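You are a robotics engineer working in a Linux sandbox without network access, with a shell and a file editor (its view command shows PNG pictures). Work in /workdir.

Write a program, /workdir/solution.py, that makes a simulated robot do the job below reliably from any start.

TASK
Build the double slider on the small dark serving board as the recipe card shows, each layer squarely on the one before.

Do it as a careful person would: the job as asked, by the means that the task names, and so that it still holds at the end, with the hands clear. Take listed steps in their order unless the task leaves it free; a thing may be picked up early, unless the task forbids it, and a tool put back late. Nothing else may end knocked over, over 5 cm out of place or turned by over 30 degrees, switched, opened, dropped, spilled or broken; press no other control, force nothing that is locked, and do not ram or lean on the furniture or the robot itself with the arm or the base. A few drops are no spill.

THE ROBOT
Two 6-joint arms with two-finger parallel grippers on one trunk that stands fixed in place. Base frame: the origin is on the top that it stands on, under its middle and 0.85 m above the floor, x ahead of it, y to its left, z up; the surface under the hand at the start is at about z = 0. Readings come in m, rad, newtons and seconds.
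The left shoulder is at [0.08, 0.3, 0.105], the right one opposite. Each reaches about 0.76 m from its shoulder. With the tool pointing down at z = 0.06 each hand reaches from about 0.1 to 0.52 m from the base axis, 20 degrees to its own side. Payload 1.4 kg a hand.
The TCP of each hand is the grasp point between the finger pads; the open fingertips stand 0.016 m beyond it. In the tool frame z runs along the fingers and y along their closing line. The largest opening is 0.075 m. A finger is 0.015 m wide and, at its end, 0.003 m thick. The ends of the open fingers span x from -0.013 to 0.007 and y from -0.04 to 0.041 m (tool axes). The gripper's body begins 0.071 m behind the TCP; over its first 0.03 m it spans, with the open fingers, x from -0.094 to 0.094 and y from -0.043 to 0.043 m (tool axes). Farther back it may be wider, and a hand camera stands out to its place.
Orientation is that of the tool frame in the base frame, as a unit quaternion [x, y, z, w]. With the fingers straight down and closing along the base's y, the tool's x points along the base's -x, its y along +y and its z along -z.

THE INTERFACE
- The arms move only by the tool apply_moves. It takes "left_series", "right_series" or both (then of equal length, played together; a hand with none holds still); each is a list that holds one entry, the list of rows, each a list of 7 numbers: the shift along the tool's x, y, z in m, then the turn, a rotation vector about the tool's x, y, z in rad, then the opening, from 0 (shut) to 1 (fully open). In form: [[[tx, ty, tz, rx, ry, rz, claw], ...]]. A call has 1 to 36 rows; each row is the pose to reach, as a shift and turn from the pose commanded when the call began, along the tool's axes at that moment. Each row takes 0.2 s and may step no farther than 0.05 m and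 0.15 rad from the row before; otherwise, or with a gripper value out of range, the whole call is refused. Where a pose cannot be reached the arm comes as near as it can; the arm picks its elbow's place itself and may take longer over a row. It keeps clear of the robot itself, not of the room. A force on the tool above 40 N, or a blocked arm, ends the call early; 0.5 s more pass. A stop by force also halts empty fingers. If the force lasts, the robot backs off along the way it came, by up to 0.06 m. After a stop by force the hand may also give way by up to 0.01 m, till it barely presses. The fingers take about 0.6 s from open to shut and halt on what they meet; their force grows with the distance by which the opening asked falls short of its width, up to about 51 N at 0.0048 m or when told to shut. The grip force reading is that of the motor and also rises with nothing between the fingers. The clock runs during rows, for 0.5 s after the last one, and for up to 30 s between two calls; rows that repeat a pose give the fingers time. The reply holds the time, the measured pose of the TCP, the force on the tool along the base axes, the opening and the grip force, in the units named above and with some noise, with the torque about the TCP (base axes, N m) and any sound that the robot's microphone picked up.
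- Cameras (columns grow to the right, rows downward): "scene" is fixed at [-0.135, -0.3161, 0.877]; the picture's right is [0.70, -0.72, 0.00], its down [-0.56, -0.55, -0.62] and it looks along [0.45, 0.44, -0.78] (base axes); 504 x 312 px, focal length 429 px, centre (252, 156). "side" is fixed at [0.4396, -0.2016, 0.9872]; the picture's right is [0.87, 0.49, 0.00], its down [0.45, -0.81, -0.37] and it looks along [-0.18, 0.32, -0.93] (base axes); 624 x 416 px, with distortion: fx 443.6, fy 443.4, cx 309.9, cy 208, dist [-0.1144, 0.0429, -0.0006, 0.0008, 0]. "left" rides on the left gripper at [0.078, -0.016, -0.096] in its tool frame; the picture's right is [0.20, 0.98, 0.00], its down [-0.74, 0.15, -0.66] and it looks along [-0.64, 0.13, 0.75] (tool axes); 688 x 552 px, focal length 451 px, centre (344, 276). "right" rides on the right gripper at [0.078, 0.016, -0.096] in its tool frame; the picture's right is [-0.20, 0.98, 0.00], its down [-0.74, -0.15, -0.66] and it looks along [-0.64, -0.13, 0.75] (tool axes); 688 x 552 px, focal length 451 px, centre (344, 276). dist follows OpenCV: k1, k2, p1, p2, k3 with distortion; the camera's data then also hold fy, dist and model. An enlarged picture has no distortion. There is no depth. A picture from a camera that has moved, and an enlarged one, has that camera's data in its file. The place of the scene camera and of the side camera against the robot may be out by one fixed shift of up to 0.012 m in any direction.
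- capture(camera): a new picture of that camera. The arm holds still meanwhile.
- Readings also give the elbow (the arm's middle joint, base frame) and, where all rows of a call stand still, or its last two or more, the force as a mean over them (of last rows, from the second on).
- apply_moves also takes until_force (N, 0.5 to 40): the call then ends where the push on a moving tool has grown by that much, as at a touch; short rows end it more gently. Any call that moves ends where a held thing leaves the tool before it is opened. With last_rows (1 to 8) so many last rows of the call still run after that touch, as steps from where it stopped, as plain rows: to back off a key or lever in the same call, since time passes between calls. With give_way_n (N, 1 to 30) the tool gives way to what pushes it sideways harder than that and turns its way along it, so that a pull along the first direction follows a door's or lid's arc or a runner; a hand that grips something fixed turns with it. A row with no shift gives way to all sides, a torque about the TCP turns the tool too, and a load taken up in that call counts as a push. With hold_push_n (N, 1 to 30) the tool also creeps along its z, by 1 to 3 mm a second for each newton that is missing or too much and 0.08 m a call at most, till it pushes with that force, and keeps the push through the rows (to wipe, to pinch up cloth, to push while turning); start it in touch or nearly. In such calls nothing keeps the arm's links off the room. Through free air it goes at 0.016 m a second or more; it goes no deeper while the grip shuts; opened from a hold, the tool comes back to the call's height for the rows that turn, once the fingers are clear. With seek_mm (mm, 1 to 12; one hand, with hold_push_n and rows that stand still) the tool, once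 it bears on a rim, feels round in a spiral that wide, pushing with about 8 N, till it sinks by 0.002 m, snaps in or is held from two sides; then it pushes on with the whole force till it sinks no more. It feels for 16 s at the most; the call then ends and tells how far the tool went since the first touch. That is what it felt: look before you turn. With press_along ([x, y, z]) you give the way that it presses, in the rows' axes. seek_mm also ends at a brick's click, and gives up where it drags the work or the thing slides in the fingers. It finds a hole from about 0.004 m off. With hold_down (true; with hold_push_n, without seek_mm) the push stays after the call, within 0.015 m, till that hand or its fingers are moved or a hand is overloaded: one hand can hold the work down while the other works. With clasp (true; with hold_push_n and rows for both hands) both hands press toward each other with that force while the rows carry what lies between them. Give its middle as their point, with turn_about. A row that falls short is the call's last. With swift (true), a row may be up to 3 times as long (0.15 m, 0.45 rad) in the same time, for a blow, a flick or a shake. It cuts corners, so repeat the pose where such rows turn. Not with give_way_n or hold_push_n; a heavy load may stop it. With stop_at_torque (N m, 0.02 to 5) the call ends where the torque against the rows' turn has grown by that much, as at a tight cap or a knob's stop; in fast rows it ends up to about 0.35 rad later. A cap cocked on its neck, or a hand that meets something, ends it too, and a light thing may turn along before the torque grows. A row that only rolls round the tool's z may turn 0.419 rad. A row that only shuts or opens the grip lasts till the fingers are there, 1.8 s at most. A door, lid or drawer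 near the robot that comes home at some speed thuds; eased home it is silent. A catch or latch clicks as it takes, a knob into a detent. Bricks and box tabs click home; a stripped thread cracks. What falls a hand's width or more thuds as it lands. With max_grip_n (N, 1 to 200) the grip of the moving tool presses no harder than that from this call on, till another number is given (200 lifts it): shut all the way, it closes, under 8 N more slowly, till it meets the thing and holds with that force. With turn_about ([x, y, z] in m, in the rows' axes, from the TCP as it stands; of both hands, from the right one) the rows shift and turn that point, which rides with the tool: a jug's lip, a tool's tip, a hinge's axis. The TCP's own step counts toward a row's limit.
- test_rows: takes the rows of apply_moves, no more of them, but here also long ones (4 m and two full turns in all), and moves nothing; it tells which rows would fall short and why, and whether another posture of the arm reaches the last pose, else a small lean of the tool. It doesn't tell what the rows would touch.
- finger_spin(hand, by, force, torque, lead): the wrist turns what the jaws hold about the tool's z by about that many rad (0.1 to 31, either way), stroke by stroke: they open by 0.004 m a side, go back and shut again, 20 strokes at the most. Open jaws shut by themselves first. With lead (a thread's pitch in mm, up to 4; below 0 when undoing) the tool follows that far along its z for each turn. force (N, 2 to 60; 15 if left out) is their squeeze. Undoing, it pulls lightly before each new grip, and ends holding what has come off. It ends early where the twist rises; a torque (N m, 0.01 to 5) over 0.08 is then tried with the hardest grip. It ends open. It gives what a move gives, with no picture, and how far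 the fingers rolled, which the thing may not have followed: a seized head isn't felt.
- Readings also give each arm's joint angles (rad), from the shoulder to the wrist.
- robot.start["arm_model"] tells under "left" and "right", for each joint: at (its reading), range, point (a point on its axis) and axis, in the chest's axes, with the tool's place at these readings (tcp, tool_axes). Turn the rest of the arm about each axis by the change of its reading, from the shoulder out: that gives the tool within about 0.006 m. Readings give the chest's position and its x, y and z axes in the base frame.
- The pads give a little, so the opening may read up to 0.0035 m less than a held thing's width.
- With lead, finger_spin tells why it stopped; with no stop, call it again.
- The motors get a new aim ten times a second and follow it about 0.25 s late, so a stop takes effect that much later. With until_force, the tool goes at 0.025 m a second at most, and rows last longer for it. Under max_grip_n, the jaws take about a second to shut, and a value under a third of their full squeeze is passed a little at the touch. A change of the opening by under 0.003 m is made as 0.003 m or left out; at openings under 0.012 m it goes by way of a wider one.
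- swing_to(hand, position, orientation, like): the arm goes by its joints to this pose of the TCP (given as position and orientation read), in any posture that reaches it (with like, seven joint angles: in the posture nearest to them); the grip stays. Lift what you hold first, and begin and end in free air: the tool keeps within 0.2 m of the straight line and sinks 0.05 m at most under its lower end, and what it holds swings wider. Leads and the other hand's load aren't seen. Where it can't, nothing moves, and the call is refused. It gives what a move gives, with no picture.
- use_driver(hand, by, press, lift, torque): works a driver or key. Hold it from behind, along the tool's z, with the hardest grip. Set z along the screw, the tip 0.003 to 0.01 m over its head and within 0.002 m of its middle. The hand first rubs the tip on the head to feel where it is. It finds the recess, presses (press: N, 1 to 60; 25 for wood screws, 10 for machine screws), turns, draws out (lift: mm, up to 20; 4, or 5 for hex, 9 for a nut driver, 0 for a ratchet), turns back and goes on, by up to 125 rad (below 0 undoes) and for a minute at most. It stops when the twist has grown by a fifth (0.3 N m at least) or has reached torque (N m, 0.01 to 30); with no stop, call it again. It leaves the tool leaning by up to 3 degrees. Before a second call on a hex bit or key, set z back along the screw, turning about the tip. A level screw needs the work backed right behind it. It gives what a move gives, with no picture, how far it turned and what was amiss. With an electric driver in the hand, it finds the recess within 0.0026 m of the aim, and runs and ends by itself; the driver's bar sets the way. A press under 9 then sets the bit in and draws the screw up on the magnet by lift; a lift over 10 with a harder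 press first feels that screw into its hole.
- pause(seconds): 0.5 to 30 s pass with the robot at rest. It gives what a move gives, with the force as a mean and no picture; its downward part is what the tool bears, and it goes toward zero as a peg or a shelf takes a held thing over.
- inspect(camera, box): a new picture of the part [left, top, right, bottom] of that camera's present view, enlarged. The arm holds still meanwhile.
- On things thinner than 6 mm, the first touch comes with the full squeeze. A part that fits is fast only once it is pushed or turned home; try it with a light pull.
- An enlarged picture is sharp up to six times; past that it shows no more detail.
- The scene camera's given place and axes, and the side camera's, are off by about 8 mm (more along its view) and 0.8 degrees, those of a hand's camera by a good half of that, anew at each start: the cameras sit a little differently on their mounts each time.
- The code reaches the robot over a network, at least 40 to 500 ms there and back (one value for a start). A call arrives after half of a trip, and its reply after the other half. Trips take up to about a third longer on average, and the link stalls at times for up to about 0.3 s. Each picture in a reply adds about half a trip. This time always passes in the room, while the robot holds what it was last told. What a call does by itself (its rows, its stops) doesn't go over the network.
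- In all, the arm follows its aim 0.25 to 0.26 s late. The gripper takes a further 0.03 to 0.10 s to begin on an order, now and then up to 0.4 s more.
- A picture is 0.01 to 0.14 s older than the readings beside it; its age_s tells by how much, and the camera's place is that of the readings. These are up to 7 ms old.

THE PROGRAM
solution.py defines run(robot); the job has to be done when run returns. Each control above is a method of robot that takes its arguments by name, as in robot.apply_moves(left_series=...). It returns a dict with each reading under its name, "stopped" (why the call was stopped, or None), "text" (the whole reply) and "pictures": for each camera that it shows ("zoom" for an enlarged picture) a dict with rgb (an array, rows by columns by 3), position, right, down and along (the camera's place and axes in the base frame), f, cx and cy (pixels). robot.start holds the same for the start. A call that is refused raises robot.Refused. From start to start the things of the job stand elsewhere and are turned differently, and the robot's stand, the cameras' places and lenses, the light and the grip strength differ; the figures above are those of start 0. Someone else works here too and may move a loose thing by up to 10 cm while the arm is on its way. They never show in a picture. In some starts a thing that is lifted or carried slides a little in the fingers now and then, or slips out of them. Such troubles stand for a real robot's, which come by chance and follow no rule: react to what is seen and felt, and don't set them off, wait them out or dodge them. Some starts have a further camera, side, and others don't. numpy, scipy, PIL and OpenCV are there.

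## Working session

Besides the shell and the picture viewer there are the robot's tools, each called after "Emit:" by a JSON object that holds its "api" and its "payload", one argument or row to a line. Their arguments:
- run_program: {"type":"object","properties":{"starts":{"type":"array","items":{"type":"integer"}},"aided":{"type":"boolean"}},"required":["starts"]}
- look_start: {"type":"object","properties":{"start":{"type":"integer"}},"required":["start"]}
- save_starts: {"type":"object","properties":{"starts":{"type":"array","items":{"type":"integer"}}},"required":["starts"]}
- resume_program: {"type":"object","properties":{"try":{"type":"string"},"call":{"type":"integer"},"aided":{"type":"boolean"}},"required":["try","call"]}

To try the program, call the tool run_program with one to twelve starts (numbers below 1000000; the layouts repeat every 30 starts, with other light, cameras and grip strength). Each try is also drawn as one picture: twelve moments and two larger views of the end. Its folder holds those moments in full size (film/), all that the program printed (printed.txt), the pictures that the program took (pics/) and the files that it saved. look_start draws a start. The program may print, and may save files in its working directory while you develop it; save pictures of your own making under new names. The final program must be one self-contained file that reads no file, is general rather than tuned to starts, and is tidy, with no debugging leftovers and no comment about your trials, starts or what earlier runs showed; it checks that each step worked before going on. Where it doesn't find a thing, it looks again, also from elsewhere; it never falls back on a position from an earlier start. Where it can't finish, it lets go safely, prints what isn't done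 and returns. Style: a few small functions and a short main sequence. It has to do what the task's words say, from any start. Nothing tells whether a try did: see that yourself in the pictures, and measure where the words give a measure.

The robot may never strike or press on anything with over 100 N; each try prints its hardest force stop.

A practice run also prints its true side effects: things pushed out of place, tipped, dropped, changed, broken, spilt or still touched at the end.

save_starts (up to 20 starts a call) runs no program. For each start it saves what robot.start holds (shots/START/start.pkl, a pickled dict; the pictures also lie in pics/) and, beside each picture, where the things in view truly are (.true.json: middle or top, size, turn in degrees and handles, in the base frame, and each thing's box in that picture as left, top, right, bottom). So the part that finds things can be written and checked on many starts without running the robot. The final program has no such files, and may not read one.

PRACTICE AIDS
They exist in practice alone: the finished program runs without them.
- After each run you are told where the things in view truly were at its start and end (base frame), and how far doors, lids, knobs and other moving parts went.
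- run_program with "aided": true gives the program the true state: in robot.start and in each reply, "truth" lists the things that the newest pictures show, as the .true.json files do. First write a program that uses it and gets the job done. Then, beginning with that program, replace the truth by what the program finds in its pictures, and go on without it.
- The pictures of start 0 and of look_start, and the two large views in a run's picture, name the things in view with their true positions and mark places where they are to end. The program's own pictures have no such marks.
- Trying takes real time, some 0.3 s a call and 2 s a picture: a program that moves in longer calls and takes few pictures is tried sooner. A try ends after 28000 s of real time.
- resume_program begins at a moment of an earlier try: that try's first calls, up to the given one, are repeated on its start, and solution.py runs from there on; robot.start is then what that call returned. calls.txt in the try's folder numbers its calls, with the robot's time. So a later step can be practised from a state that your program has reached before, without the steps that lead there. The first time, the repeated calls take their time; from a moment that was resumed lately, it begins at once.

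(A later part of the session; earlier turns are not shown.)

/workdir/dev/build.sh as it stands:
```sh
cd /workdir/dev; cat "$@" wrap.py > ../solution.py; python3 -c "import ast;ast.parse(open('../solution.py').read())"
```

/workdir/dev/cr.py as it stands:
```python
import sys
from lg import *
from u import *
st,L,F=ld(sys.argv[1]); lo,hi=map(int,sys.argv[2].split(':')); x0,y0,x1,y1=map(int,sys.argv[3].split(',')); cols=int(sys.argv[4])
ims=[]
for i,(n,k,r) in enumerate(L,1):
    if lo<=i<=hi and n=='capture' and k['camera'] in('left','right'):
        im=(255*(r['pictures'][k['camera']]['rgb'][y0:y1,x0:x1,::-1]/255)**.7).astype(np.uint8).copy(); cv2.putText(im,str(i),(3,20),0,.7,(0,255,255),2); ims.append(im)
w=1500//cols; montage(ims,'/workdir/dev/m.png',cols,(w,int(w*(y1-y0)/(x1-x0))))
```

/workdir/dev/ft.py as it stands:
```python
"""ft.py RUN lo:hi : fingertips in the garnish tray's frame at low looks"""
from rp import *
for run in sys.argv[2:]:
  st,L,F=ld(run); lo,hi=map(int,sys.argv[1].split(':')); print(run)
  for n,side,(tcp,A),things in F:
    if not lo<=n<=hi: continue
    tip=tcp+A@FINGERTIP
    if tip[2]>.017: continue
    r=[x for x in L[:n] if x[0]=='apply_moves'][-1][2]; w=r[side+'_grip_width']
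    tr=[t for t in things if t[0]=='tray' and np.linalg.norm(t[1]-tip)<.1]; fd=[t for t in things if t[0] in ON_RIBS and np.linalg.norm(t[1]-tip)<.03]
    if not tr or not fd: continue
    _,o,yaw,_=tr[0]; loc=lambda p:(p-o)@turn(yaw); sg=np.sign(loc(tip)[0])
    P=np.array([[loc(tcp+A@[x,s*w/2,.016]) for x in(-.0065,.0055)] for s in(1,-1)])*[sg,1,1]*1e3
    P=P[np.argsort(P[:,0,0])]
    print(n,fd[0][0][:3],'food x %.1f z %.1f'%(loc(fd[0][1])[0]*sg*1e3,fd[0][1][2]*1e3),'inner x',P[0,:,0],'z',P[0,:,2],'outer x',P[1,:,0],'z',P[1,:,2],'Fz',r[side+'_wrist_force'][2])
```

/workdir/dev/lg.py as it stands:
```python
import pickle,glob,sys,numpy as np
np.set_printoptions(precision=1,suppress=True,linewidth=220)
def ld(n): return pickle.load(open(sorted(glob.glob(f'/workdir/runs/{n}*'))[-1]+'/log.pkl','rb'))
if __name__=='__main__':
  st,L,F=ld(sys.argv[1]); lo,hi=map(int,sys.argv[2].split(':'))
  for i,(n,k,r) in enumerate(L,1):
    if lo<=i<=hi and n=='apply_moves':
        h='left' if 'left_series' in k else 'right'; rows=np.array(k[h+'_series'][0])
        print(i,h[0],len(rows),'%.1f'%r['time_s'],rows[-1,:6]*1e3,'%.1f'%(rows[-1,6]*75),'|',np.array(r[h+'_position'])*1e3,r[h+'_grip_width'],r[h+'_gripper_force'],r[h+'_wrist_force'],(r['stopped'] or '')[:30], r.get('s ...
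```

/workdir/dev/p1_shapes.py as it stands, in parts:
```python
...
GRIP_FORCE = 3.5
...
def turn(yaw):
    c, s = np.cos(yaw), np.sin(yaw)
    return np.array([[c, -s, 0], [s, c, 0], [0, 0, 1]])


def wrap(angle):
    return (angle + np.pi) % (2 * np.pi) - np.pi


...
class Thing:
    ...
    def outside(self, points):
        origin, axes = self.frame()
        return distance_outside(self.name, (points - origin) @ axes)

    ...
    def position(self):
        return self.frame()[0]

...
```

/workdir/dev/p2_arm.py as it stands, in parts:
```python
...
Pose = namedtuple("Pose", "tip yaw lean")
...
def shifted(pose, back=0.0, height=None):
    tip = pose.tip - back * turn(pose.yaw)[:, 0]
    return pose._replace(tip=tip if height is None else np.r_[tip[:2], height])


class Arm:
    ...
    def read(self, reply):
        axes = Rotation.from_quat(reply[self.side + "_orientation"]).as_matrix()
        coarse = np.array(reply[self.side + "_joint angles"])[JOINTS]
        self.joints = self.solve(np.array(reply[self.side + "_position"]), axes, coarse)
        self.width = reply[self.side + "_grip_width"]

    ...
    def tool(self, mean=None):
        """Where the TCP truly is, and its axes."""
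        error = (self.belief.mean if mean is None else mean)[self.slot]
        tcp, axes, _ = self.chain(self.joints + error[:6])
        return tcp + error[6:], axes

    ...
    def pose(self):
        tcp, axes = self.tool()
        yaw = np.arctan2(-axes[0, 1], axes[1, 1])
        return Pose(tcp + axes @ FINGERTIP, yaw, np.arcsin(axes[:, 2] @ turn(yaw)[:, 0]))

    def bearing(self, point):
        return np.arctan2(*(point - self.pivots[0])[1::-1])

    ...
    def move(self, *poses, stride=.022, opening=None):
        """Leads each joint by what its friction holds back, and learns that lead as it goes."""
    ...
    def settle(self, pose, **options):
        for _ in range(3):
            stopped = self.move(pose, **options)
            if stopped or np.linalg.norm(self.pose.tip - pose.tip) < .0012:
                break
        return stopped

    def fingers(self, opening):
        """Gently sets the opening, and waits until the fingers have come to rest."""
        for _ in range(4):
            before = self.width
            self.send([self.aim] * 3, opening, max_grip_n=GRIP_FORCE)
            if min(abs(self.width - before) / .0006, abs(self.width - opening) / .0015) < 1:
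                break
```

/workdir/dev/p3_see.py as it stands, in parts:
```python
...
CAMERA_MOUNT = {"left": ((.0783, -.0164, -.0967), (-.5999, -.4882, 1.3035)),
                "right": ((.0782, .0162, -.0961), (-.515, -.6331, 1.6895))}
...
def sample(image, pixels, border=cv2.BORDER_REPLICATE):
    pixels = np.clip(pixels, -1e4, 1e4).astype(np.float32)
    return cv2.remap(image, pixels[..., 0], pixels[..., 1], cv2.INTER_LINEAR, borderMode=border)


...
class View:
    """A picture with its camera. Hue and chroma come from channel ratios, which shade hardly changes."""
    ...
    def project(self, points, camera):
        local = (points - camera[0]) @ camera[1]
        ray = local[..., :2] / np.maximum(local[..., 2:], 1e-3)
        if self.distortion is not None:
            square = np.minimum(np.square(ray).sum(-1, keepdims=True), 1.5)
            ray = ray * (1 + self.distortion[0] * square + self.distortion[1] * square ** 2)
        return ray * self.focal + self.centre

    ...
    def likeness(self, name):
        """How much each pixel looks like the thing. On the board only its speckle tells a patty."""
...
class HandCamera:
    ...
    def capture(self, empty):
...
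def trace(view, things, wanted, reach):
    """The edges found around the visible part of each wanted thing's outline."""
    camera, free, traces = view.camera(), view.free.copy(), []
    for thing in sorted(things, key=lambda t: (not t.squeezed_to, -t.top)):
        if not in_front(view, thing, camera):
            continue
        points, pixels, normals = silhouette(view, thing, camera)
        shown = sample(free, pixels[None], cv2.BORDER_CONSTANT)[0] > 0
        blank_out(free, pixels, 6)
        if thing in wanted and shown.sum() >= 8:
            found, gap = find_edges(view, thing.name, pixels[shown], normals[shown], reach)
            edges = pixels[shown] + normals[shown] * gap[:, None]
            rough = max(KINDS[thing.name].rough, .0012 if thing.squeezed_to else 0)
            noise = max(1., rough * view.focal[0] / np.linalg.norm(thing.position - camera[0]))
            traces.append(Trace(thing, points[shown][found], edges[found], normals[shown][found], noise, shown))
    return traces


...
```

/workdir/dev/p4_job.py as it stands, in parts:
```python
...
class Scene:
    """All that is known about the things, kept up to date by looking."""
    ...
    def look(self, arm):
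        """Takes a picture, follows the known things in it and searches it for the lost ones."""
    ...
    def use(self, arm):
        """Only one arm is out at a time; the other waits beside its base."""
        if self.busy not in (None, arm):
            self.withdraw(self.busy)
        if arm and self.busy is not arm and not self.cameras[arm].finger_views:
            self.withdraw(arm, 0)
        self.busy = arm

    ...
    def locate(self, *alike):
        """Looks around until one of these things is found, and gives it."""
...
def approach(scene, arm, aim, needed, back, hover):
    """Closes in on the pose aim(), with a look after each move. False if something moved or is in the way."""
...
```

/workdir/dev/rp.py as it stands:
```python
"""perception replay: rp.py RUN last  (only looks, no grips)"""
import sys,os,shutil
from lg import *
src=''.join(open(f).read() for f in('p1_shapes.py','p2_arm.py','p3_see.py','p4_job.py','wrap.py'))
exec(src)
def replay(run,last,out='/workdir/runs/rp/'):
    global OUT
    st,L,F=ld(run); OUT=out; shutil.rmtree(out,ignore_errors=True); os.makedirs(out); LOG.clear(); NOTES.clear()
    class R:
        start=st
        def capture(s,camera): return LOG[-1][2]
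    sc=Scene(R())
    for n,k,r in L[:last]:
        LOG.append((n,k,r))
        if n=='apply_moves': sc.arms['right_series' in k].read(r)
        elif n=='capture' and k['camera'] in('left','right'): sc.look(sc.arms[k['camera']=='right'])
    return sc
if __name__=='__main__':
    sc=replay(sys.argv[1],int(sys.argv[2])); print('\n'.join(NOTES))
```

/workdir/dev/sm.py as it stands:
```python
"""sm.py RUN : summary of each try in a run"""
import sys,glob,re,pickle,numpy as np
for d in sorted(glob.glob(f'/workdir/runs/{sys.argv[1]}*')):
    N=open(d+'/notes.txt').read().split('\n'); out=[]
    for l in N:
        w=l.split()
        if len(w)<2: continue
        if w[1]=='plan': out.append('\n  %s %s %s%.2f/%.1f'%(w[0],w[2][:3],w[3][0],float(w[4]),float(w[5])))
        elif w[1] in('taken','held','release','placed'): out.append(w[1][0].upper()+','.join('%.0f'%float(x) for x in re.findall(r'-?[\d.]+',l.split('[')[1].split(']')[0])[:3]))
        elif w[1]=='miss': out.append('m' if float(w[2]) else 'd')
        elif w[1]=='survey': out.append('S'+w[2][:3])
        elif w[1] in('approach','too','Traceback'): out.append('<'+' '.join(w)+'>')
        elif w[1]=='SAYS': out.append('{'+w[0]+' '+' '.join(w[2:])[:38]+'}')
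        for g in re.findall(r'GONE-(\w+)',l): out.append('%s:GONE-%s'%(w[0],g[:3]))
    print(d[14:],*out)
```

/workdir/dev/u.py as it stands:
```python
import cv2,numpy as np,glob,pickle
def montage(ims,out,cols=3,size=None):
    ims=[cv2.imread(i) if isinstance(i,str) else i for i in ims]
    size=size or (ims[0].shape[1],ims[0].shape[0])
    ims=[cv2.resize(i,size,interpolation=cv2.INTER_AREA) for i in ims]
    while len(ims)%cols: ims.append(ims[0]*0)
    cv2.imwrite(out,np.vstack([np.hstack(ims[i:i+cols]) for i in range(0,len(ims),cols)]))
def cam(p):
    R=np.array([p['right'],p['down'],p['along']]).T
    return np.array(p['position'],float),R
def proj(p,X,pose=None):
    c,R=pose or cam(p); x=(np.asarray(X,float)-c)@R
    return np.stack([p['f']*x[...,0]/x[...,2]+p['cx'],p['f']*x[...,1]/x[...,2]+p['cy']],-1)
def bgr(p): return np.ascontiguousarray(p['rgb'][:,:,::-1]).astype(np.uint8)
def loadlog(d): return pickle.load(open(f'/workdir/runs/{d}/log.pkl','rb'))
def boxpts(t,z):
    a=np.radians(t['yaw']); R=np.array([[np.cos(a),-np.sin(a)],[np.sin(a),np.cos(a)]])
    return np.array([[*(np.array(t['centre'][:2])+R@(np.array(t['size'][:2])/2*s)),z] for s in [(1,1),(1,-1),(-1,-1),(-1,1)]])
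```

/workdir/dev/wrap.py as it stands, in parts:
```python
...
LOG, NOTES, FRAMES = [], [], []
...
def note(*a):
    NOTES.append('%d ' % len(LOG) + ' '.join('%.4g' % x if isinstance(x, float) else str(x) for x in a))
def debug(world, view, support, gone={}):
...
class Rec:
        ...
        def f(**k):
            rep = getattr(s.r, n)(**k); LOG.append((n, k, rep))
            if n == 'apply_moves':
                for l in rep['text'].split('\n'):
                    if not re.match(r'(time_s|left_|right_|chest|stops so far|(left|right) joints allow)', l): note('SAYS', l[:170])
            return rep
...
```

View /workdir/dev/m.png

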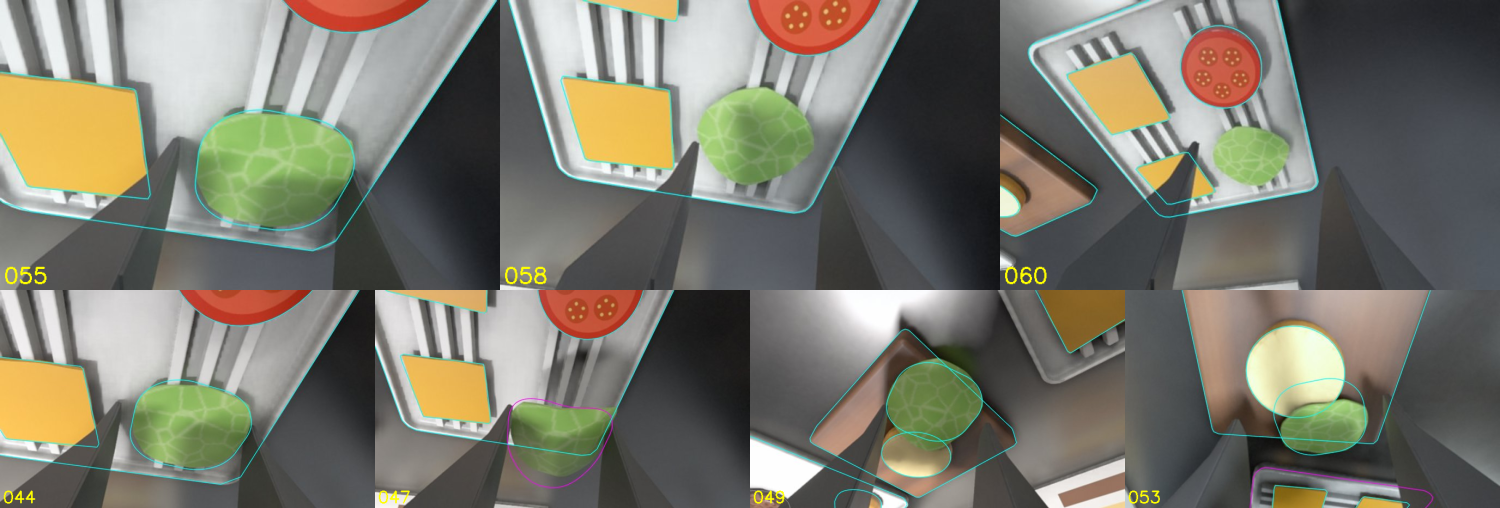

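```bash
cd /workdir/dev && for r in 012_start5 012_start7 013_start5 013_start7 014_start7 015_start7 016_start7 017_start7 017_start4; do echo == $r; grep " X" ../runs/$r/notes.txt | cut -c1-150 | sed 's/  */ /g' | head -24; done
```

```text
== 012_start5
12 X grip 0.044 True [307, 169, 13] top 14 [13, 11, 12, 13] 1.0
13 X closed 0.0441 0 [310, 173, 25] top 39 [23, 26, 17, 13] 0.84
14 X lifted [310, 172, 75] top 89 [73, 76, 67, 63] 0.83
17 X carried [310, 171, 74] top 90 [73, 77, 66, 62] 0.84
19 X lowered [-1.1 0.3 4.5] [310, 172, 30] top 45 [29, 33, 21, 17] 0.82
20 X opened [306, 171, 13] top 14 [13, 13, 13, 13] 1.0
21 X left [306, 171, 13] top 14 [13, 13, 13, 13] 1.0
29 X grip 0.035 True [306, 171, 13] top 14 [13, 13, 13, 13] 1.0
30 X closed 0.036 6.9 [310, 172, 24] top 42 [24, 26, 15, 10] 0.76
31 X lifted [310, 174, 74] top 89 [73, 73, 68, 62] 0.76
34 X carried [305, 173, 75] top 90 [73, 74, 70, 64] 0.76
38 X lowered [-1.2 1.2 5.2] [308, 173, 31] top 48 [30, 31, 22, 18] 0.75
39 X opened [306, 172, 12] top 15 [12, 12, 12, 10] 1.0
40 X left [306, 172, 12] top 15 [12, 12, 12, 10] 1.0
50 X grip 0.026 True [306, 172, 12] top 15 [12, 12, 12, 10] 1.0
52 X closed 0.0367 6.2 [308, 174, 19] top 32 [17, 16, 11, 8] 0.78
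53 X lifted [307, 173, 67] top 79 [64, 64, 64, 59] 0.77
56 X carried [305, 173, 69] top 82 [66, 67, 66, 61] 0.77
58 X lowered [-0.6 1. 3.8] [308, 173, 24] top 38 [22, 22, 16, 15] 0.76
59 X opened [306, 173, 12] top 15 [11, 11, 12, 8] 1.0
60 X left [306, 173, 12] top 15 [11, 11, 12, 8] 1.0
70 X grip 0.017 True [306, 173, 12] top 15 [11, 11, 12, 8] 1.0
72 X closed 0.0367 6.8 [309, 175, 19] top 34 [17, 19, 12, 7] 0.77
73 X lifted [308, 176, 69] top 81 [65, 68, 66, 59] 0.76
== 012_start7
12 X grip 0.044 True [317, 185, 13] top 14 [13, 13, 13, 13] 1.0
13 X closed 0.0429 0.3 [318, 191, 18] top 31 [6, 27, 20, 5] 0.9
14 X lifted [316, 196, 12] top 15 [9, 14, 13, 8] 1.0
17 X carried [316, 196, 12] top 15 [9, 14, 13, 8] 1.0
19 X lowered [-0.8 0.1 5.4] [316, 196, 12] top 15 [9, 13, 13, 8] 1.0
20 X opened [316, 196, 12] top 14 [9, 14, 13, 8] 1.0
21 X left [316, 196, 12] top 15 [9, 14, 13, 8] 1.0
29 X grip 0.035 True [316, 196, 12] top 15 [9, 14, 13, 8] 1.0
31 X closed 0.0622 6.7 [316, 195, 14] top 21 [6, 18, 19, 5] 1.0
32 X lifted [316, 195, 61] top 72 [45, 62, 70, 58] 1.0
35 X carried [311, 193, 62] top 74 [45, 63, 73, 59] 1.0
39 X lowered [-1.2 -0.2 5.5] [313, 194, 19] top 30 [9, 21, 30, 10] 1.0
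40 X opened [316, 192, 13] top 17 [9, 16, 15, 7] 1.0
41 X left [316, 192, 12] top 14 [10, 13, 13, 8] 1.0
51 X grip 0.026 True [316, 192, 12] top 14 [10, 13, 13, 8] 1.0
53 X closed 0.0618 7.2 [316, 192, 16] top 22 [11, 16, 18, 9] 1.0
54 X lifted [316, 192, 65] top 71 [57, 64, 69, 61] 1.0
57 X carried [312, 192, 64] top 70 [55, 63, 68, 59] 1.0
60 X lowered [-0.3 0.3 4. ] [315, 192, 20] top 25 [13, 20, 24, 12] 1.0
61 X opened [316, 190, 12] top 16 [8, 14, 15, 7] 1.0
62 X left [314, 190, 12] top 15 [9, 14, 13, 8] 1.0
72 X grip 0.017 True [314, 190, 12] top 15 [9, 14, 13, 8] 1.0
74 X closed 0.0622 7.1 [314, 189, 16] top 23 [10, 18, 16, 9] 1.0
75 X lifted [313, 190, 64] top 71 [54, 64, 69, 61] 1.0
== 013_start5
12 X grip 0.044 0 0.1 True [0.5 1.8 1. ] [307, 169, 12] top 14 [12, 11, 11, 13] 1.0
13 X closed 0.0444 0 [307, 171, 22] top 31 [15, 15, 17, 18] 0.84
14 X lifted [306, 171, 73] top 82 [67, 66, 69, 70] 0.85
17 X carried [305, 167, 73] top 83 [67, 66, 69, 71] 0.89
20 X lowered [-1.1 -0.7 8.1] [305, 169, 28] top 38 [22, 21, 24, 25] 0.89
22 X left [305, 169, 13] top 14 [13, 13, 13, 13] 1.0
30 X grip 0.044 0.028 0.1 True [ 0.8 -0.6 0.9] [305, 169, 13] top 14 [13, 13, 13, 13] 1.0
31 X closed 0.0444 0.1 [303, 169, 25] top 38 [16, 15, 25, 25] 0.87
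34 X lifted [302, 169, 81] top 98 [69, 68, 79, 79] 0.63
37 X carried [303, 168, 81] top 99 [68, 68, 80, 80] 0.6
41 X lowered [-1.7 0.8 8.3] [301, 170, 35] top 53 [22, 21, 33, 34] 0.61
43 X left [305, 170, 13] top 14 [13, 13, 13, 13] 1.0
52 X grip 0.052 0 0.1 True [-0.3 1.1 0.5] [305, 170, 13] top 14 [13, 13, 13, 13] 1.0
53 X closed 0.0525 0 [305, 171, 24] top 35 [16, 16, 24, 24] 0.98
54 X lifted [304, 171, 78] top 89 [70, 70, 78, 78] 0.97
57 X carried [306, 168, 79] top 91 [68, 70, 79, 80] 0.97
59 X lowered [-1.2 -0.5 9.2] [304, 169, 33] top 45 [23, 25, 33, 34] 0.92
61 X left [307, 168, 13] top 14 [13, 13, 13, 13] 1.0
70 X grip 0.044 0 0.25 True [-0.9 0.6 0. ] [307, 168, 13] top 14 [13, 13, 13, 13] 1.0
72 X closed 0.0451 0.1 [309, 172, 21] top 30 [11, 20, 19, 12] 0.89
73 X lifted [310, 179, 12] top 14 [9, 13, 13, 8] 1.0
76 X carried [310, 179, 12] top 14 [9, 13, 13, 8] 1.0
78 X lowered [ 0. -0.3 9. ] [310, 179, 12] top 15 [9, 13, 13, 8] 1.0
80 X left [310, 179, 12] top 14 [9, 13, 13, 8] 1.0
== 013_start7
12 X grip 0.044 0 0.1 True [-0.4 0.2 0.8] [317, 185, 13] top 14 [13, 13, 13, 13] 1.0
13 X closed 0.0429 0.1 [317, 188, 21] top 30 [9, 19, 22, 14] 0.81
14 X lifted [320, 195, 12] top 14 [10, 14, 13, 9] 1.0
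17 X carried [320, 195, 12] top 14 [10, 14, 13, 9] 1.0
19 X lowered [0.1 1.1 9.3] [320, 195, 12] top 14 [9, 13, 13, 9] 1.0
21 X left [320, 195, 12] top 14 [10, 14, 13, 9] 1.0
31 X grip 0.044 0.028 0.1 True [-1.2 0.2 0.7] [320, 195, 12] top 14 [10, 14, 13, 9] 1.0
33 X closed 0.0622 6.5 [321, 196, 16] top 21 [8, 16, 19, 12] 1.0
== 014_start7
13 X grip True [-0.4 -0.1 0.3] [314.8 186.8 5.4] [ -98. 0.9 -995.2] [ 80.2 -23.1 -102.8] [317, 185, 13] top 14 [13, 13, 13, 13] 1.0
14 X closed 0.064 [320, 185, 21] top 29 [22, 25, 14, 17] 1.0
17 X closed 0.057 [329, 184, 27] top 46 [40, 33, 11, 14] 0.92
19 X closed 0.054 [331, 183, 28] top 50 [43, 34, 10, 15] 0.81
21 X closed 0.05 [332, 182, 29] top 52 [44, 34, 9, 15] 0.79
23 X closed 0.0459 [333, 182, 29] top 53 [45, 34, 9, 16] 0.73
25 X closed 0.0422 [334, 181, 29] top 53 [46, 33, 7, 15] 0.69
27 X lifted [315.5 186.5 8.9] [329, 179, 27] top 45 [42, 19, 7, 25] 0.76
29 X lifted [314.5 188.9 12.5] [326, 179, 27] top 43 [42, 14, 9, 31] 0.8
31 X lifted [314.5 186.3 18.5] [324, 173, 12] top 14 [13, 9, 10, 14] 1.0
== 015_start7
0 X [[-2.6 -1.5 0. -1.5 0. -2.1]
12 X grip 0.034 0.012 0.002 True [-0.6 -0.2 0.5] [317, 185, 13] top 14 [13, 13, 13, 13] 1.0
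13 X pressed [315.5 187. 12.9] [0.1, -0.6, 3.3]
14 X closed 0.0107 0.7 [321, 185, 17] top 33 [21, 16, 13, 25] 0.76
16 X lifted [314. 185.5 67.9] [320, 184, 68] top 87 [74, 60, 56, 77] 0.7
19 X carried [320, 183, 68] top 88 [74, 58, 59, 77] 0.7
20 X lowered [315.1 186.4 27.3] [320, 184, 28] top 48 [33, 18, 19, 37] 0.71
22 X left [293, 212, 62] top 79 [66, 53, 57, 72] 0.77
36 X grip 0.044 0.012 0.002 False [-0.9 0.5 0.5] [253, 223, 14] top 25 [3, 15, 25, 10] 0.89
37 X pressed [252.2 223.1 14.6] [2.9, -2.3, 8.3]
38 X closed 0.0115 1.4 [253, 225, 20] top 36 [19, 11, 31, 11] 0.41
40 X lifted [251.9 222.7 69.7] [255, 223, 74] top 91 [74, 63, 85, 59] 0.39
43 X carried [317, 185, 73] top 92 [72, 63, 85, 59] 0.41
44 X lowered [315.4 185. 22.9] [317, 185, 28] top 46 [27, 17, 40, 13] 0.42
46 X left [315, 184, 18] top 30 [18, 13, 26, 14] 0.77
== 016_start7
13 X cheddar 0 0.064 0.047 0.0055 0 False True [-1.5 -0.8 0.8] [320, 105, 13] top 13 [13, 13, 13, 13] 1.0
14 X closed 0.0462 [319, 103, 22] top 28 [18, 14, 17, 13] 0.94
16 X lifted [320, 103, 65] top 71 [62, 58, 60, 56] 0.91
20 X left [320, 104, 13] top 13 [13, 13, 13, 13] 1.0
29 X cheddar 0 0.064 0.042 0.0055 0 False True [ 0.8 -1.4 1.1] [320, 104, 13] top 13 [13, 13, 13, 13] 1.0
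30 X closed 0.0422 [317, 104, 22] top 34 [11, 12, 21, 16] 0.86
32 X lifted [317, 104, 65] top 77 [55, 56, 64, 59] 0.84
36 X left [318, 104, 13] top 13 [13, 13, 13, 13] 1.0
47 X lettuce 0 0.073 0.059 0.0055 0 False True [-0.4 -0.6 -0. ] [318, 185, 13] top 14 [13, 13, 13, 13] 1.0
48 X closed 0.0603 [319, 184, 21] top 28 [20, 22, 15, 17] 1.0
50 X lifted [319, 185, 68] top 77 [68, 70, 62, 63] 1.0
54 X left [317, 184, 13] top 14 [13, 13, 13, 13] 1.0
63 X lettuce 0 0.073 0.059 0.0055 0.003 False True [-0.1 -2.3 -0.3] [317, 184, 13] top 14 [13, 13, 13, 13] 1.0
64 X closed 0.0581 [318, 183, 22] top 31 [22, 23, 14, 16] 1.0
66 X lifted [318, 185, 65] top 74 [65, 66, 58, 59] 1.0
70 X left [315, 185, 13] top 14 [13, 13, 13, 13] 1.0
78 X lettuce 0 0.073 0.056 0.0055 0 True True [-1.2 -1. 0.3] [315, 185, 13] top 14 [13, 13, 13, 13] 1.0
79 X closed 0.0555 [316, 184, 20] top 28 [22, 15, 11, 19] 0.98
81 X lifted [319, 184, 64] top 71 [65, 59, 55, 63] 1.0
86 X left [320, 185, 13] top 14 [13, 13, 13, 13] 1.0
94 X lettuce 1 0.07 0.024 0.0105 0 False True [0.8 0.1 1.1] [320, 185, 13] top 14 [13, 13, 13, 13] 1.0
95 X pressed 13.86 [3.0, 0.0, 7.1]
97 X closed 0.0222 [321, 186, 28] top 43 [17, 22, 24, 20] 0.55
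99 X lifted [321, 185, 65] top 80 [54, 59, 62, 57] 0.55
== 017_start7
14 X 0.059 0 0 True [-1.4 -0.1 0.2] [318.8 185.8 5. ]
18 X lifted 0.0588 [319, 185, 64] top 70 [62, 63, 59, 61] 1.0 | [319, 184, 64] top 72 [62, 64, 57, 60] 1.0
22 X left [318, 185, 13] top 14 [13, 13, 13, 13] 1.0
32 X 0.061 0 0.1 True [-1.9 -0.8 0.2] [318.8 185.8 5. ]
36 X lifted 0.0611 [319, 185, 64] top 70 [62, 63, 61, 61] 1.0 | [319, 185, 64] top 69 [61, 63, 60, 61] 1.0
40 X left [319, 186, 13] top 14 [13, 13, 13, 13] 1.0
48 X 0.059 0 0.25 True [-0.4 -0.8 2.3] [318.8 185.8 5. ]
52 X lifted 0.057 [319, 185, 64] top 68 [60, 62, 60, 62] 1.0 | [301, 186, 13] top 14 [11, 13, 12, 13] 1.0
57 X left [300, 184, 13] top 14 [11, 13, 12, 13] 1.0
66 X 0.057 -0.003 0.1 True [-0.2 -0.7 0.1] [318.8 185.8 5. ]
71 X lifted 0.057 [294, 190, 12] top 14 [8, 13, 12, 13] 1.0 | [294, 190, 12] top 14 [8, 13, 12, 13] 1.0
75 X left [295, 191, 12] top 14 [8, 13, 12, 13] 1.0
85 X 0.059 0.003 0.35 False [-2.1 0.4 7.5] [318.8 185.8 5. ]
90 X lifted 0.0599 [297, 192, 12] top 14 [5, 12, 12, 13] 1.0 | [297, 192, 12] top 14 [5, 12, 12, 13] 1.0
96 X left [309, 195, 12] top 15 [6, 8, 13, 13] 1.0
105 X 0.062 0 0.2 True [1. 0.1 0.6] [318.8 185.8 5. ]
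109 X lifted 0.0618 [305, 200, 53] top 69 [38, 59, 62, 44] 0.95 | [300, 197, 52] top 68 [37, 58, 61, 43] 1.0
115 X left [318, 182, 12] top 15 [7, 8, 13, 13] 1.0
129 X 0.057 0 0.2 False [ 3.4 -1.3 6.1] [318.8 185.8 5. ]
133 X left [318, 182, 12] top 15 [6, 8, 13, 13] 1.0
== 017_start4
14 X 0.059 0 0 True [-2.3 1.8 0.8] [327.8 173.9 5. ]
19 X lifted 0.0573 [321, 178, 62] top 70 [55, 58, 61, 62] 1.0 | [322, 177, 66] top 75 [58, 61, 65, 67] 1.0
23 X left [323, 179, 13] top 14 [13, 13, 13, 13] 1.0
33 X 0.061 0 0.1 False [-2.8 0.5 8.1] [327.8 173.9 5. ]
37 X lifted 0.0608 [327, 182, 12] top 14 [12, 13, 13, 11] 1.0 | [327, 182, 12] top 14 [12, 13, 13, 11] 1.0
42 X left [330, 184, 13] top 14 [12, 13, 13, 12] 1.0
53 X 0.059 0 0.25 True [-2.1 1.1 0.2] [327.8 173.9 5. ]
57 X left [331, 181, 12] top 14 [11, 13, 13, 10] 1.0
66 X 0.057 -0.003 0.1 True [1.4 0.2 0.4] [327.8 173.9 5. ]
70 X left [328, 177, 12] top 14 [10, 13, 13, 9] 1.0
82 X 0.059 0.003 0.35 True [-2.9 1.5 0.4] [327.8 173.9 5. ]
86 X left [329, 175, 12] top 14 [12, 13, 13, 11] 1.0
95 X 0.062 0 0.2 True [-1.2 0.8 1. ] [327.8 173.9 5. ]
99 X left [330, 172, 12] top 14 [12, 13, 13, 11] 1.0
108 X 0.057 0 0.2 True [-0.5 1. 1. ] [327.8 173.9 5. ]
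112 X left [330, 168, 12] top 14 [11, 13, 13, 10] 1.0
```

```bash
cd /workdir/dev && cat > lf.py <<'EOF'
from rp import *
ims=[]
for run,n in (('020_start4',42),('020_start7',52),('020_start5',41),('020_start6',47)):
    st,L,F=ld(run); f=min(F,key=lambda f:abs(f[0]-n)); n,side,tool,things=f
    v=View(L[n-1][2]['pictures'][side]); off,turned=CAMERA_MOUNT[side]; cam=(tool[0]+tool[1]@off, tool[1]@Rotation.from_rotvec(turned).as_matrix())
    t=[t for t in L[n-1][2]['truth'] if 'lettuce' in t['name']][0]; c=np.array(t['own_corners']); e=(c[2]+c[3]-c[0]-c[1]); yaw=np.arctan2(e[1],e[0])
    p=[t for t in things if t[0]=='lettuce'][0][1]
    s=np.arange(-.045,.045,.0002); g=np.stack(np.meshgrid(-s,-s,[0.002],indexing='ij'),-1)[:,:,0]
    im=sample(v.rgb,v.project(p+g@turn(yaw).T,cam)); im=(255*(im[:,:,::-1]/255)**.7).astype(np.uint8).copy()
    m=(sample(v.likeness('lettuce'),v.project(p+g@turn(yaw).T,cam))>.5).astype(np.uint8)
    cn=max(cv2.findContours(m,0,1)[0],key=len); M=cv2.moments(cn); cx,cy=M['m10']/M['m00'],M['m01']/M['m00']
    for k in range(-4,5): cv2.line(im,(0,int(cy+50*k)),(449,int(cy+50*k)),(255,0,0) if k else (0,0,255),1); cv2.line(im,(int(cx+50*k),0),(int(cx+50*k),449),(255,0,0) if k else (0,0,255),1)
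    m[:]=0; cv2.drawContours(m,[cn],0,1,-1)
    print(run,n,'left',[round((cx-np.flatnonzero(m[int(cy-5*a)]).min())*.2,1) for a in range(-20,21,4)]); print('   right',[round((np.flatnonzero(m[int(cy-5*a)]).max()-cx)*.2,1) for a in range(-20,21,4)])
    ims.append(im)
cv2.imwrite('m.png',np.hstack(ims[:3]))
EOF
python3 lf.py | sed 's/np.float64//g; s/[()]//g'; python3 -c "import mujoco" 2>&1 | tail -1; nproc
```

```text
020_start4 42 left [29.8, 31.2, 32.2, 32.8, 33.0, 33.4, 33.2, 32.6, 31.8, 30.4, 28.8]
   right [30.6, 32.0, 32.8, 33.2, 33.6, 33.6, 33.4, 32.8, 31.2, 29.8, 27.8]
020_start7 52 left [26.1, 27.9, 29.1, 29.9, 30.3, 30.5, 30.1, 29.1, 28.1, 26.7, 24.9]
   right [26.3, 28.3, 29.5, 30.3, 30.5, 30.3, 30.3, 29.5, 27.9, 26.1, 24.1]
020_start5 41 left [27.3, 29.1, 30.3, 30.9, 31.1, 31.3, 31.1, 30.3, 29.3, 27.9, 26.1]
   right [27.5, 29.5, 30.7, 31.3, 31.5, 31.5, 31.3, 30.5, 29.3, 27.3, 25.5]
020_start6 46 left [29.8, 31.2, 32.2, 32.8, 33.2, 33.2, 33.2, 32.6, 31.4, 30.0, 28.4]
   right [30.0, 31.8, 32.6, 33.2, 33.6, 33.4, 33.2, 32.6, 31.0, 29.4, 27.8]
2
```

View /workdir/dev/m.png

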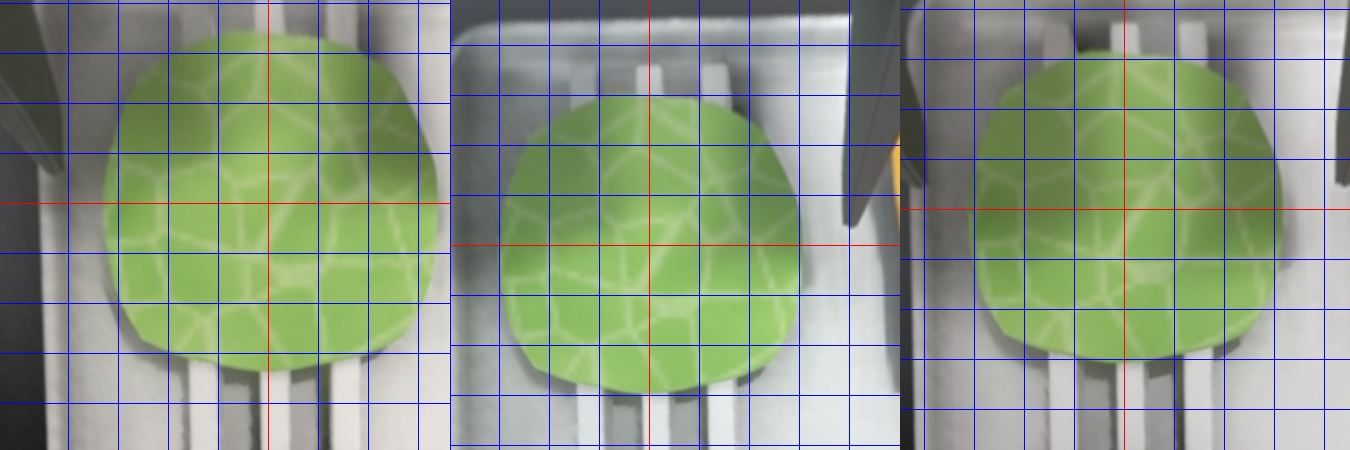

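```bash
cd /workdir/dev && grep " X" ../runs/016_start7/notes.txt | cut -c1-150 | sed 's/  */ /g' | tail -n +21; python3 lg.py 016_start7 92:125 | cut -c1-150; python3 cr.py 016_start7 94:125 150,60,600,420 4
```

```text
94 X lettuce 1 0.07 0.024 0.0105 0 False True [0.8 0.1 1.1] [320, 185, 13] top 14 [13, 13, 13, 13] 1.0
95 X pressed 13.86 [3.0, 0.0, 7.1]
97 X closed 0.0222 [321, 186, 28] top 43 [17, 22, 24, 20] 0.55
99 X lifted [321, 185, 65] top 80 [54, 59, 62, 57] 0.55
103 X left [319, 187, 13] top 15 [13, 13, 12, 13] 1.0
111 X lettuce 1 0.062 0.02 0.0115 0 False True [-1.8 0.8 -0.4] [320, 188, 13] top 15 [13, 13, 12, 13] 1.0
112 X pressed 14.64 [-0.5, 0.6, 6.0]
113 X closed 0.0204 [322, 188, 24] top 36 [20, 19, 13, 13] 0.51
115 X lifted [322, 187, 45] top 79 [25, 67, 57, 18] 0.36
119 X left [338, 167, 17] top 28 [18, 9, 7, 17] 1.0
93 l 5 160.5 [-2.9 -0.7 10.2 -1.7  0.1 -3.5] 70.0 | [320.7 191.4  28.9] 0.0696 0.0 [0.3, -0.6, 2.5]  
95 l 5 163.3 [-0.2  0.5  5.3 -0.3 -1.5 -1.6] 70.0 | [321.  190.8  26.3] 0.0692 0.1 [3.0, 0.0, 7.1]  
96 l 3 168.3 [0. 0. 0. 0. 0. 0.] 24.0 | [320.1 190.5  26.5] 0.0222 1.0 [1.9, -0.5, 6.7]  
97 l 3 169.5 [0. 0. 0. 0. 0. 0.] 24.0 | [320.  190.4  26.5] 0.0222 0.8 [1.6, -0.8, 7.7]  
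99 l 8 172.5 [ -1.    1.1 -56.6 -36.8 -23.5   6.7] 24.0 | [320.5 190.9  63.7] 0.0252 0.1 [0.1, -0.3, 0.3]  
101 l 8 175.6 [ 7.9 -1.1 52.1 27.8 37.  -1.5] 24.0 | [318.5 193.2  26.6] 0.0222 0.1 [0.0, -1.3, 3.7]  
102 l 3 177.2 [0. 0. 0. 0. 0. 0.] 73.0 | [316.4 194.4  27. ] 0.0725 0.0 [-1.4, -0.8, 4.4]  
103 l 10 179.9 [ 23.2  -1.3 -61.5 -29.8 -40.5   1.7] 73.0 | [318.8 220.1  72.5] 0.0725 0.0 [-0.7, -1.4, -3.0]  
105 l 3 183.2 [0. 0. 0. 0. 0. 0.] 62.0 | [319.  220.2  73.9] 0.0625 0.1 [-1.1, -0.7, -3.5]  
106 l 4 184.6 [ 13.9  -2.3   7.3 -34.2  10.   16.5] 62.0 | [316.4 228.3  72.5] 0.0625 0.0 [6.4, -3.2, 1.8]  
108 l 8 188.1 [-34.5  -2.7  44.5  33.6  23.9  -3.5] 62.0 | [317.6 194.8  36.7] 0.0625 0.1 [2.6, 2.0, 2.9]  
110 l 5 191.0 [-1.2  1.7  9.6  3.2  7.3 20.5] 62.0 | [317.  194.9  27.1] 0.0625 0.0 [0.9, 1.0, 5.0]  
112 l 5 193.9 [-0.3  0.9  3.6  1.5  0.9  3.4] 62.0 | [317.2 194.9  26.8] 0.0625 0.0 [-0.5, 0.6, 6.0]  
113 l 3 198.8 [0. 0. 0. 0. 0. 0.] 20.0 | [323.5 195.6  26.2] 0.0204 0.0 [-0.8, -0.3, 5.0]  
115 l 8 201.3 [ -4.7  -1.3 -54.6 -23.8 -35.2 -11.5] 20.0 | [316.9 194.3  63.6] 0.0178 0.1 [-0.4, 1.0, -4.2]  
117 l 8 204.3 [ 7.9 10.9 52.7 33.4 17.4  1.3] 20.0 | [329.  194.5  26.3] 0.0178 0.0 [-0.5, -2.1, 3.4]  
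118 l 3 206.0 [0. 0. 0. 0. 0. 0.] 65.0 | [339.9 194.5  27.4] 0.0651 0.1 [0.9, -1.3, 5.0]  
119 l 10 208.6 [ 29.4 -18.  -54.9  -7.4  -8.    0.3] 65.0 | [317.9 223.9  72.6] 0.0655 0.1 [5.1, -3.7, 1.1]  
```

View /workdir/dev/m.png

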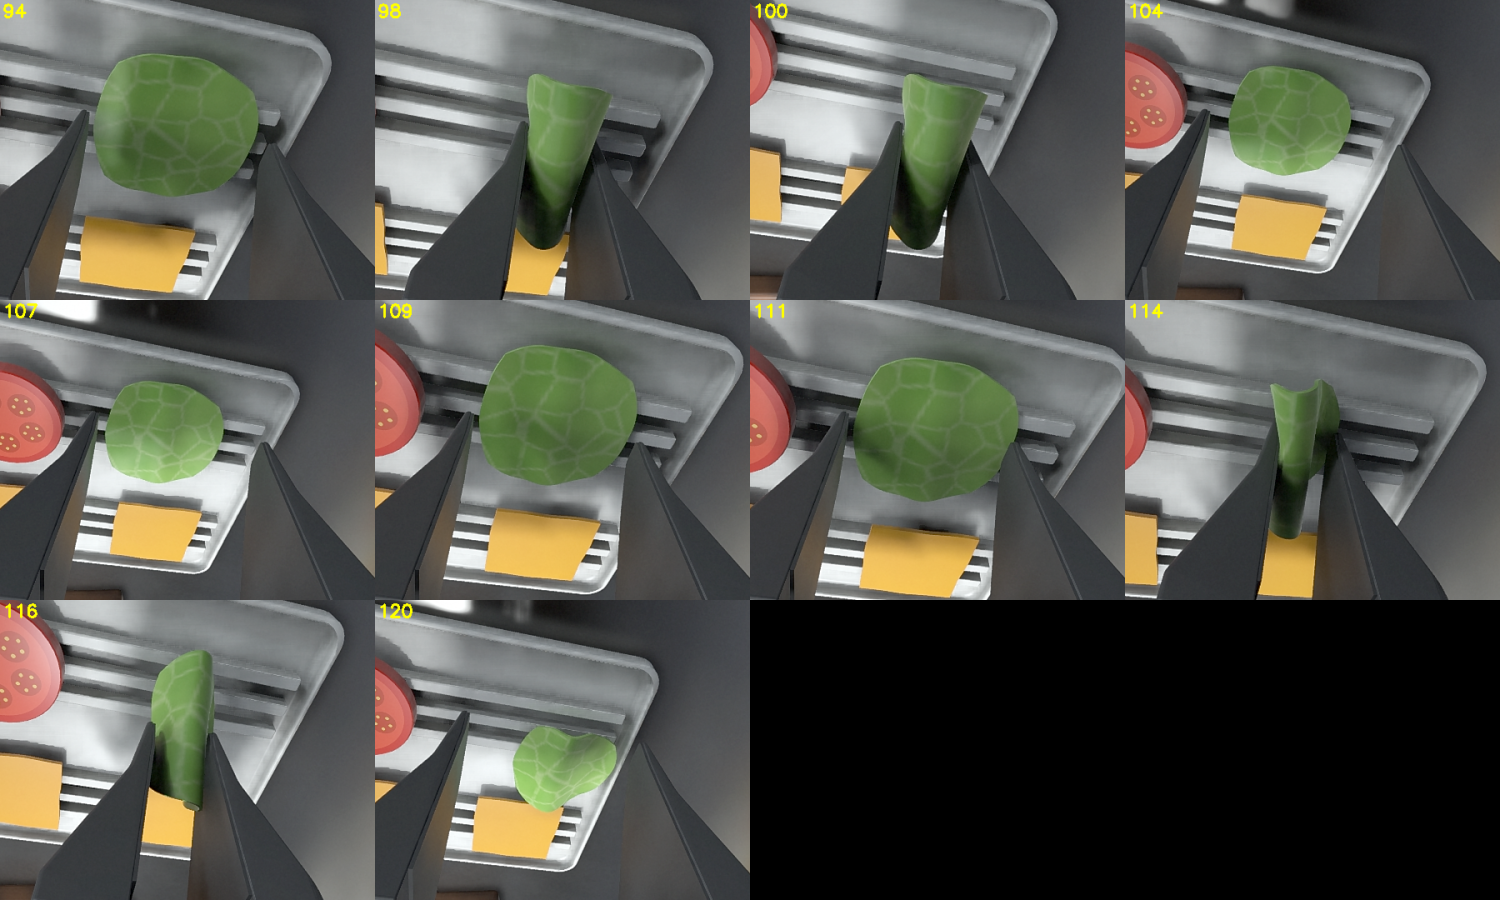

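```bash
cd /workdir/dev && python3 - <<'EOF'
def sub(f, a, b):
    s = open(f).read(); assert s.count(a) == 1, (f, a, s.count(a)); open(f, 'w').write(s.replace(a, b))
sub('p3_see.py', 'key=lambda t: (not t.squeezed_to, -t.top))', 'key=lambda t: (not t.squeezed_to, t.name == "tray", -t.top))')
sub('p2_arm.py', '''    def fingers(self, opening):''', '''    def touch_down(self):
        """Sinks in short steps until the fingertips rest lightly on something. False if nothing is there."""
        start, lead = self.pose, self.lead.copy()
        for step in range(1, 9):
            before = self.pose.tip[2]
            self.move(shifted(start, height=start.tip[2] - step * .0013))
            self.lead = lead.copy()
            note("   touch", (before - self.pose.tip[2]) * 1e3, self.pose.tip[2] * 1e3, LOG[-1][2][self.side + "_wrist_force"][2])
            if step > 1 and before - self.pose.tip[2] < .0005:
                return True
        return False

    def fingers(self, opening, force=GRIP_FORCE):''')
sub('p2_arm.py', 'opening, max_grip_n=GRIP_FORCE)', 'opening, max_grip_n=force)')
EOF
cat > x5.py <<'EOF'

def tr(robot, name, near):
    t = sorted([t for t in LOG[-1][2]['truth'] if name in t['name']], key=lambda t: np.linalg.norm(np.array(t['centre'][:2]) - near[:2]))
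    t = t[0] if t else None
    return t and '%s top %d %s %s' % ([round(1e3*v) for v in t['centre']], round(1e3*t['top_z']), [round(1e3*c[2]) for c in t.get('own_corners', [])], t.get('lies_open'))

def trial(scene, k, home, grip):
    robot, food, arm = scene.robot, scene.foods[k], scene.arms[0]
    scene.locate(food)
    tray = next(t for t in scene.trays if not t.lost and t.outside(food.position) < 0)
    wide = .074 if k == 1 else .064
    scene.use(arm); arm.fingers(wide)
    yaw = min(tray.yaw + np.array([0, np.pi]), key=lambda y: abs(wrap(y - arm.bearing(food.position))))
    if k != 1: yaw += wrap(4 * (food.yaw - yaw)) / 4
    aim = lambda: Pose(np.r_[food.position[:2], .0165], yaw, 0)
    ok = approach(scene, arm, aim, [food], .035, .012)
    at = aim(); home.setdefault(k, at.tip); T = lambda: tr(robot, food.name, arm.pose.tip)
    touched = arm.touch_down(); z = arm.pose.tip[2]
    note('X', food.name, grip, ok, touched, (arm.pose.tip - aim().tip) * 1e3, T(), tr(robot, 'garnish', at.tip))
    arm.fingers(grip, 10)
    food.lost = True
    note('X  closed', arm.width, T(), tr(robot, 'garnish', at.tip))
    debug(scene, scene.cameras[arm].capture(False), {})
    arm.move(shifted(at, height=.06), stride=.008); a = T()
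    b = arm.bearing(at.tip) - .6
    arm.move(Pose(np.r_[arm.pivots[0, :2] + .33 * turn(b)[:2, 0], .06], b, .15), stride=.018)
    debug(scene, scene.cameras[arm].capture(False), {})
    robot.pause(seconds=8)
    arm.move(shifted(at, height=.06), stride=.018); note('X  lifted', arm.width, a, '|', T())
    arm.settle(at._replace(tip=np.r_[home[k][:2], z + .002]), stride=.008); b = T()
    arm.fingers(wide)
    arm.move(shifted(arm.pose, height=.03), shifted(at, .03, .06), stride=.01); note('X  left', b, '|', T())
    scene.look(arm)

def run(robot):
    scene = Scene(robot); home = {}
    scene.locate(scene.foods[1]); scene.locate(scene.foods[4])
    for k, grip in ((1, .024), (4, .026), (1, .021), (4, .022), (1, .018), (4, .018)):
        trial(scene, k, home, grip)
EOF
sh build.sh p1_shapes.py p2_arm.py p3_see.py p4_job.py x5.py
```

```text
(no output)
```

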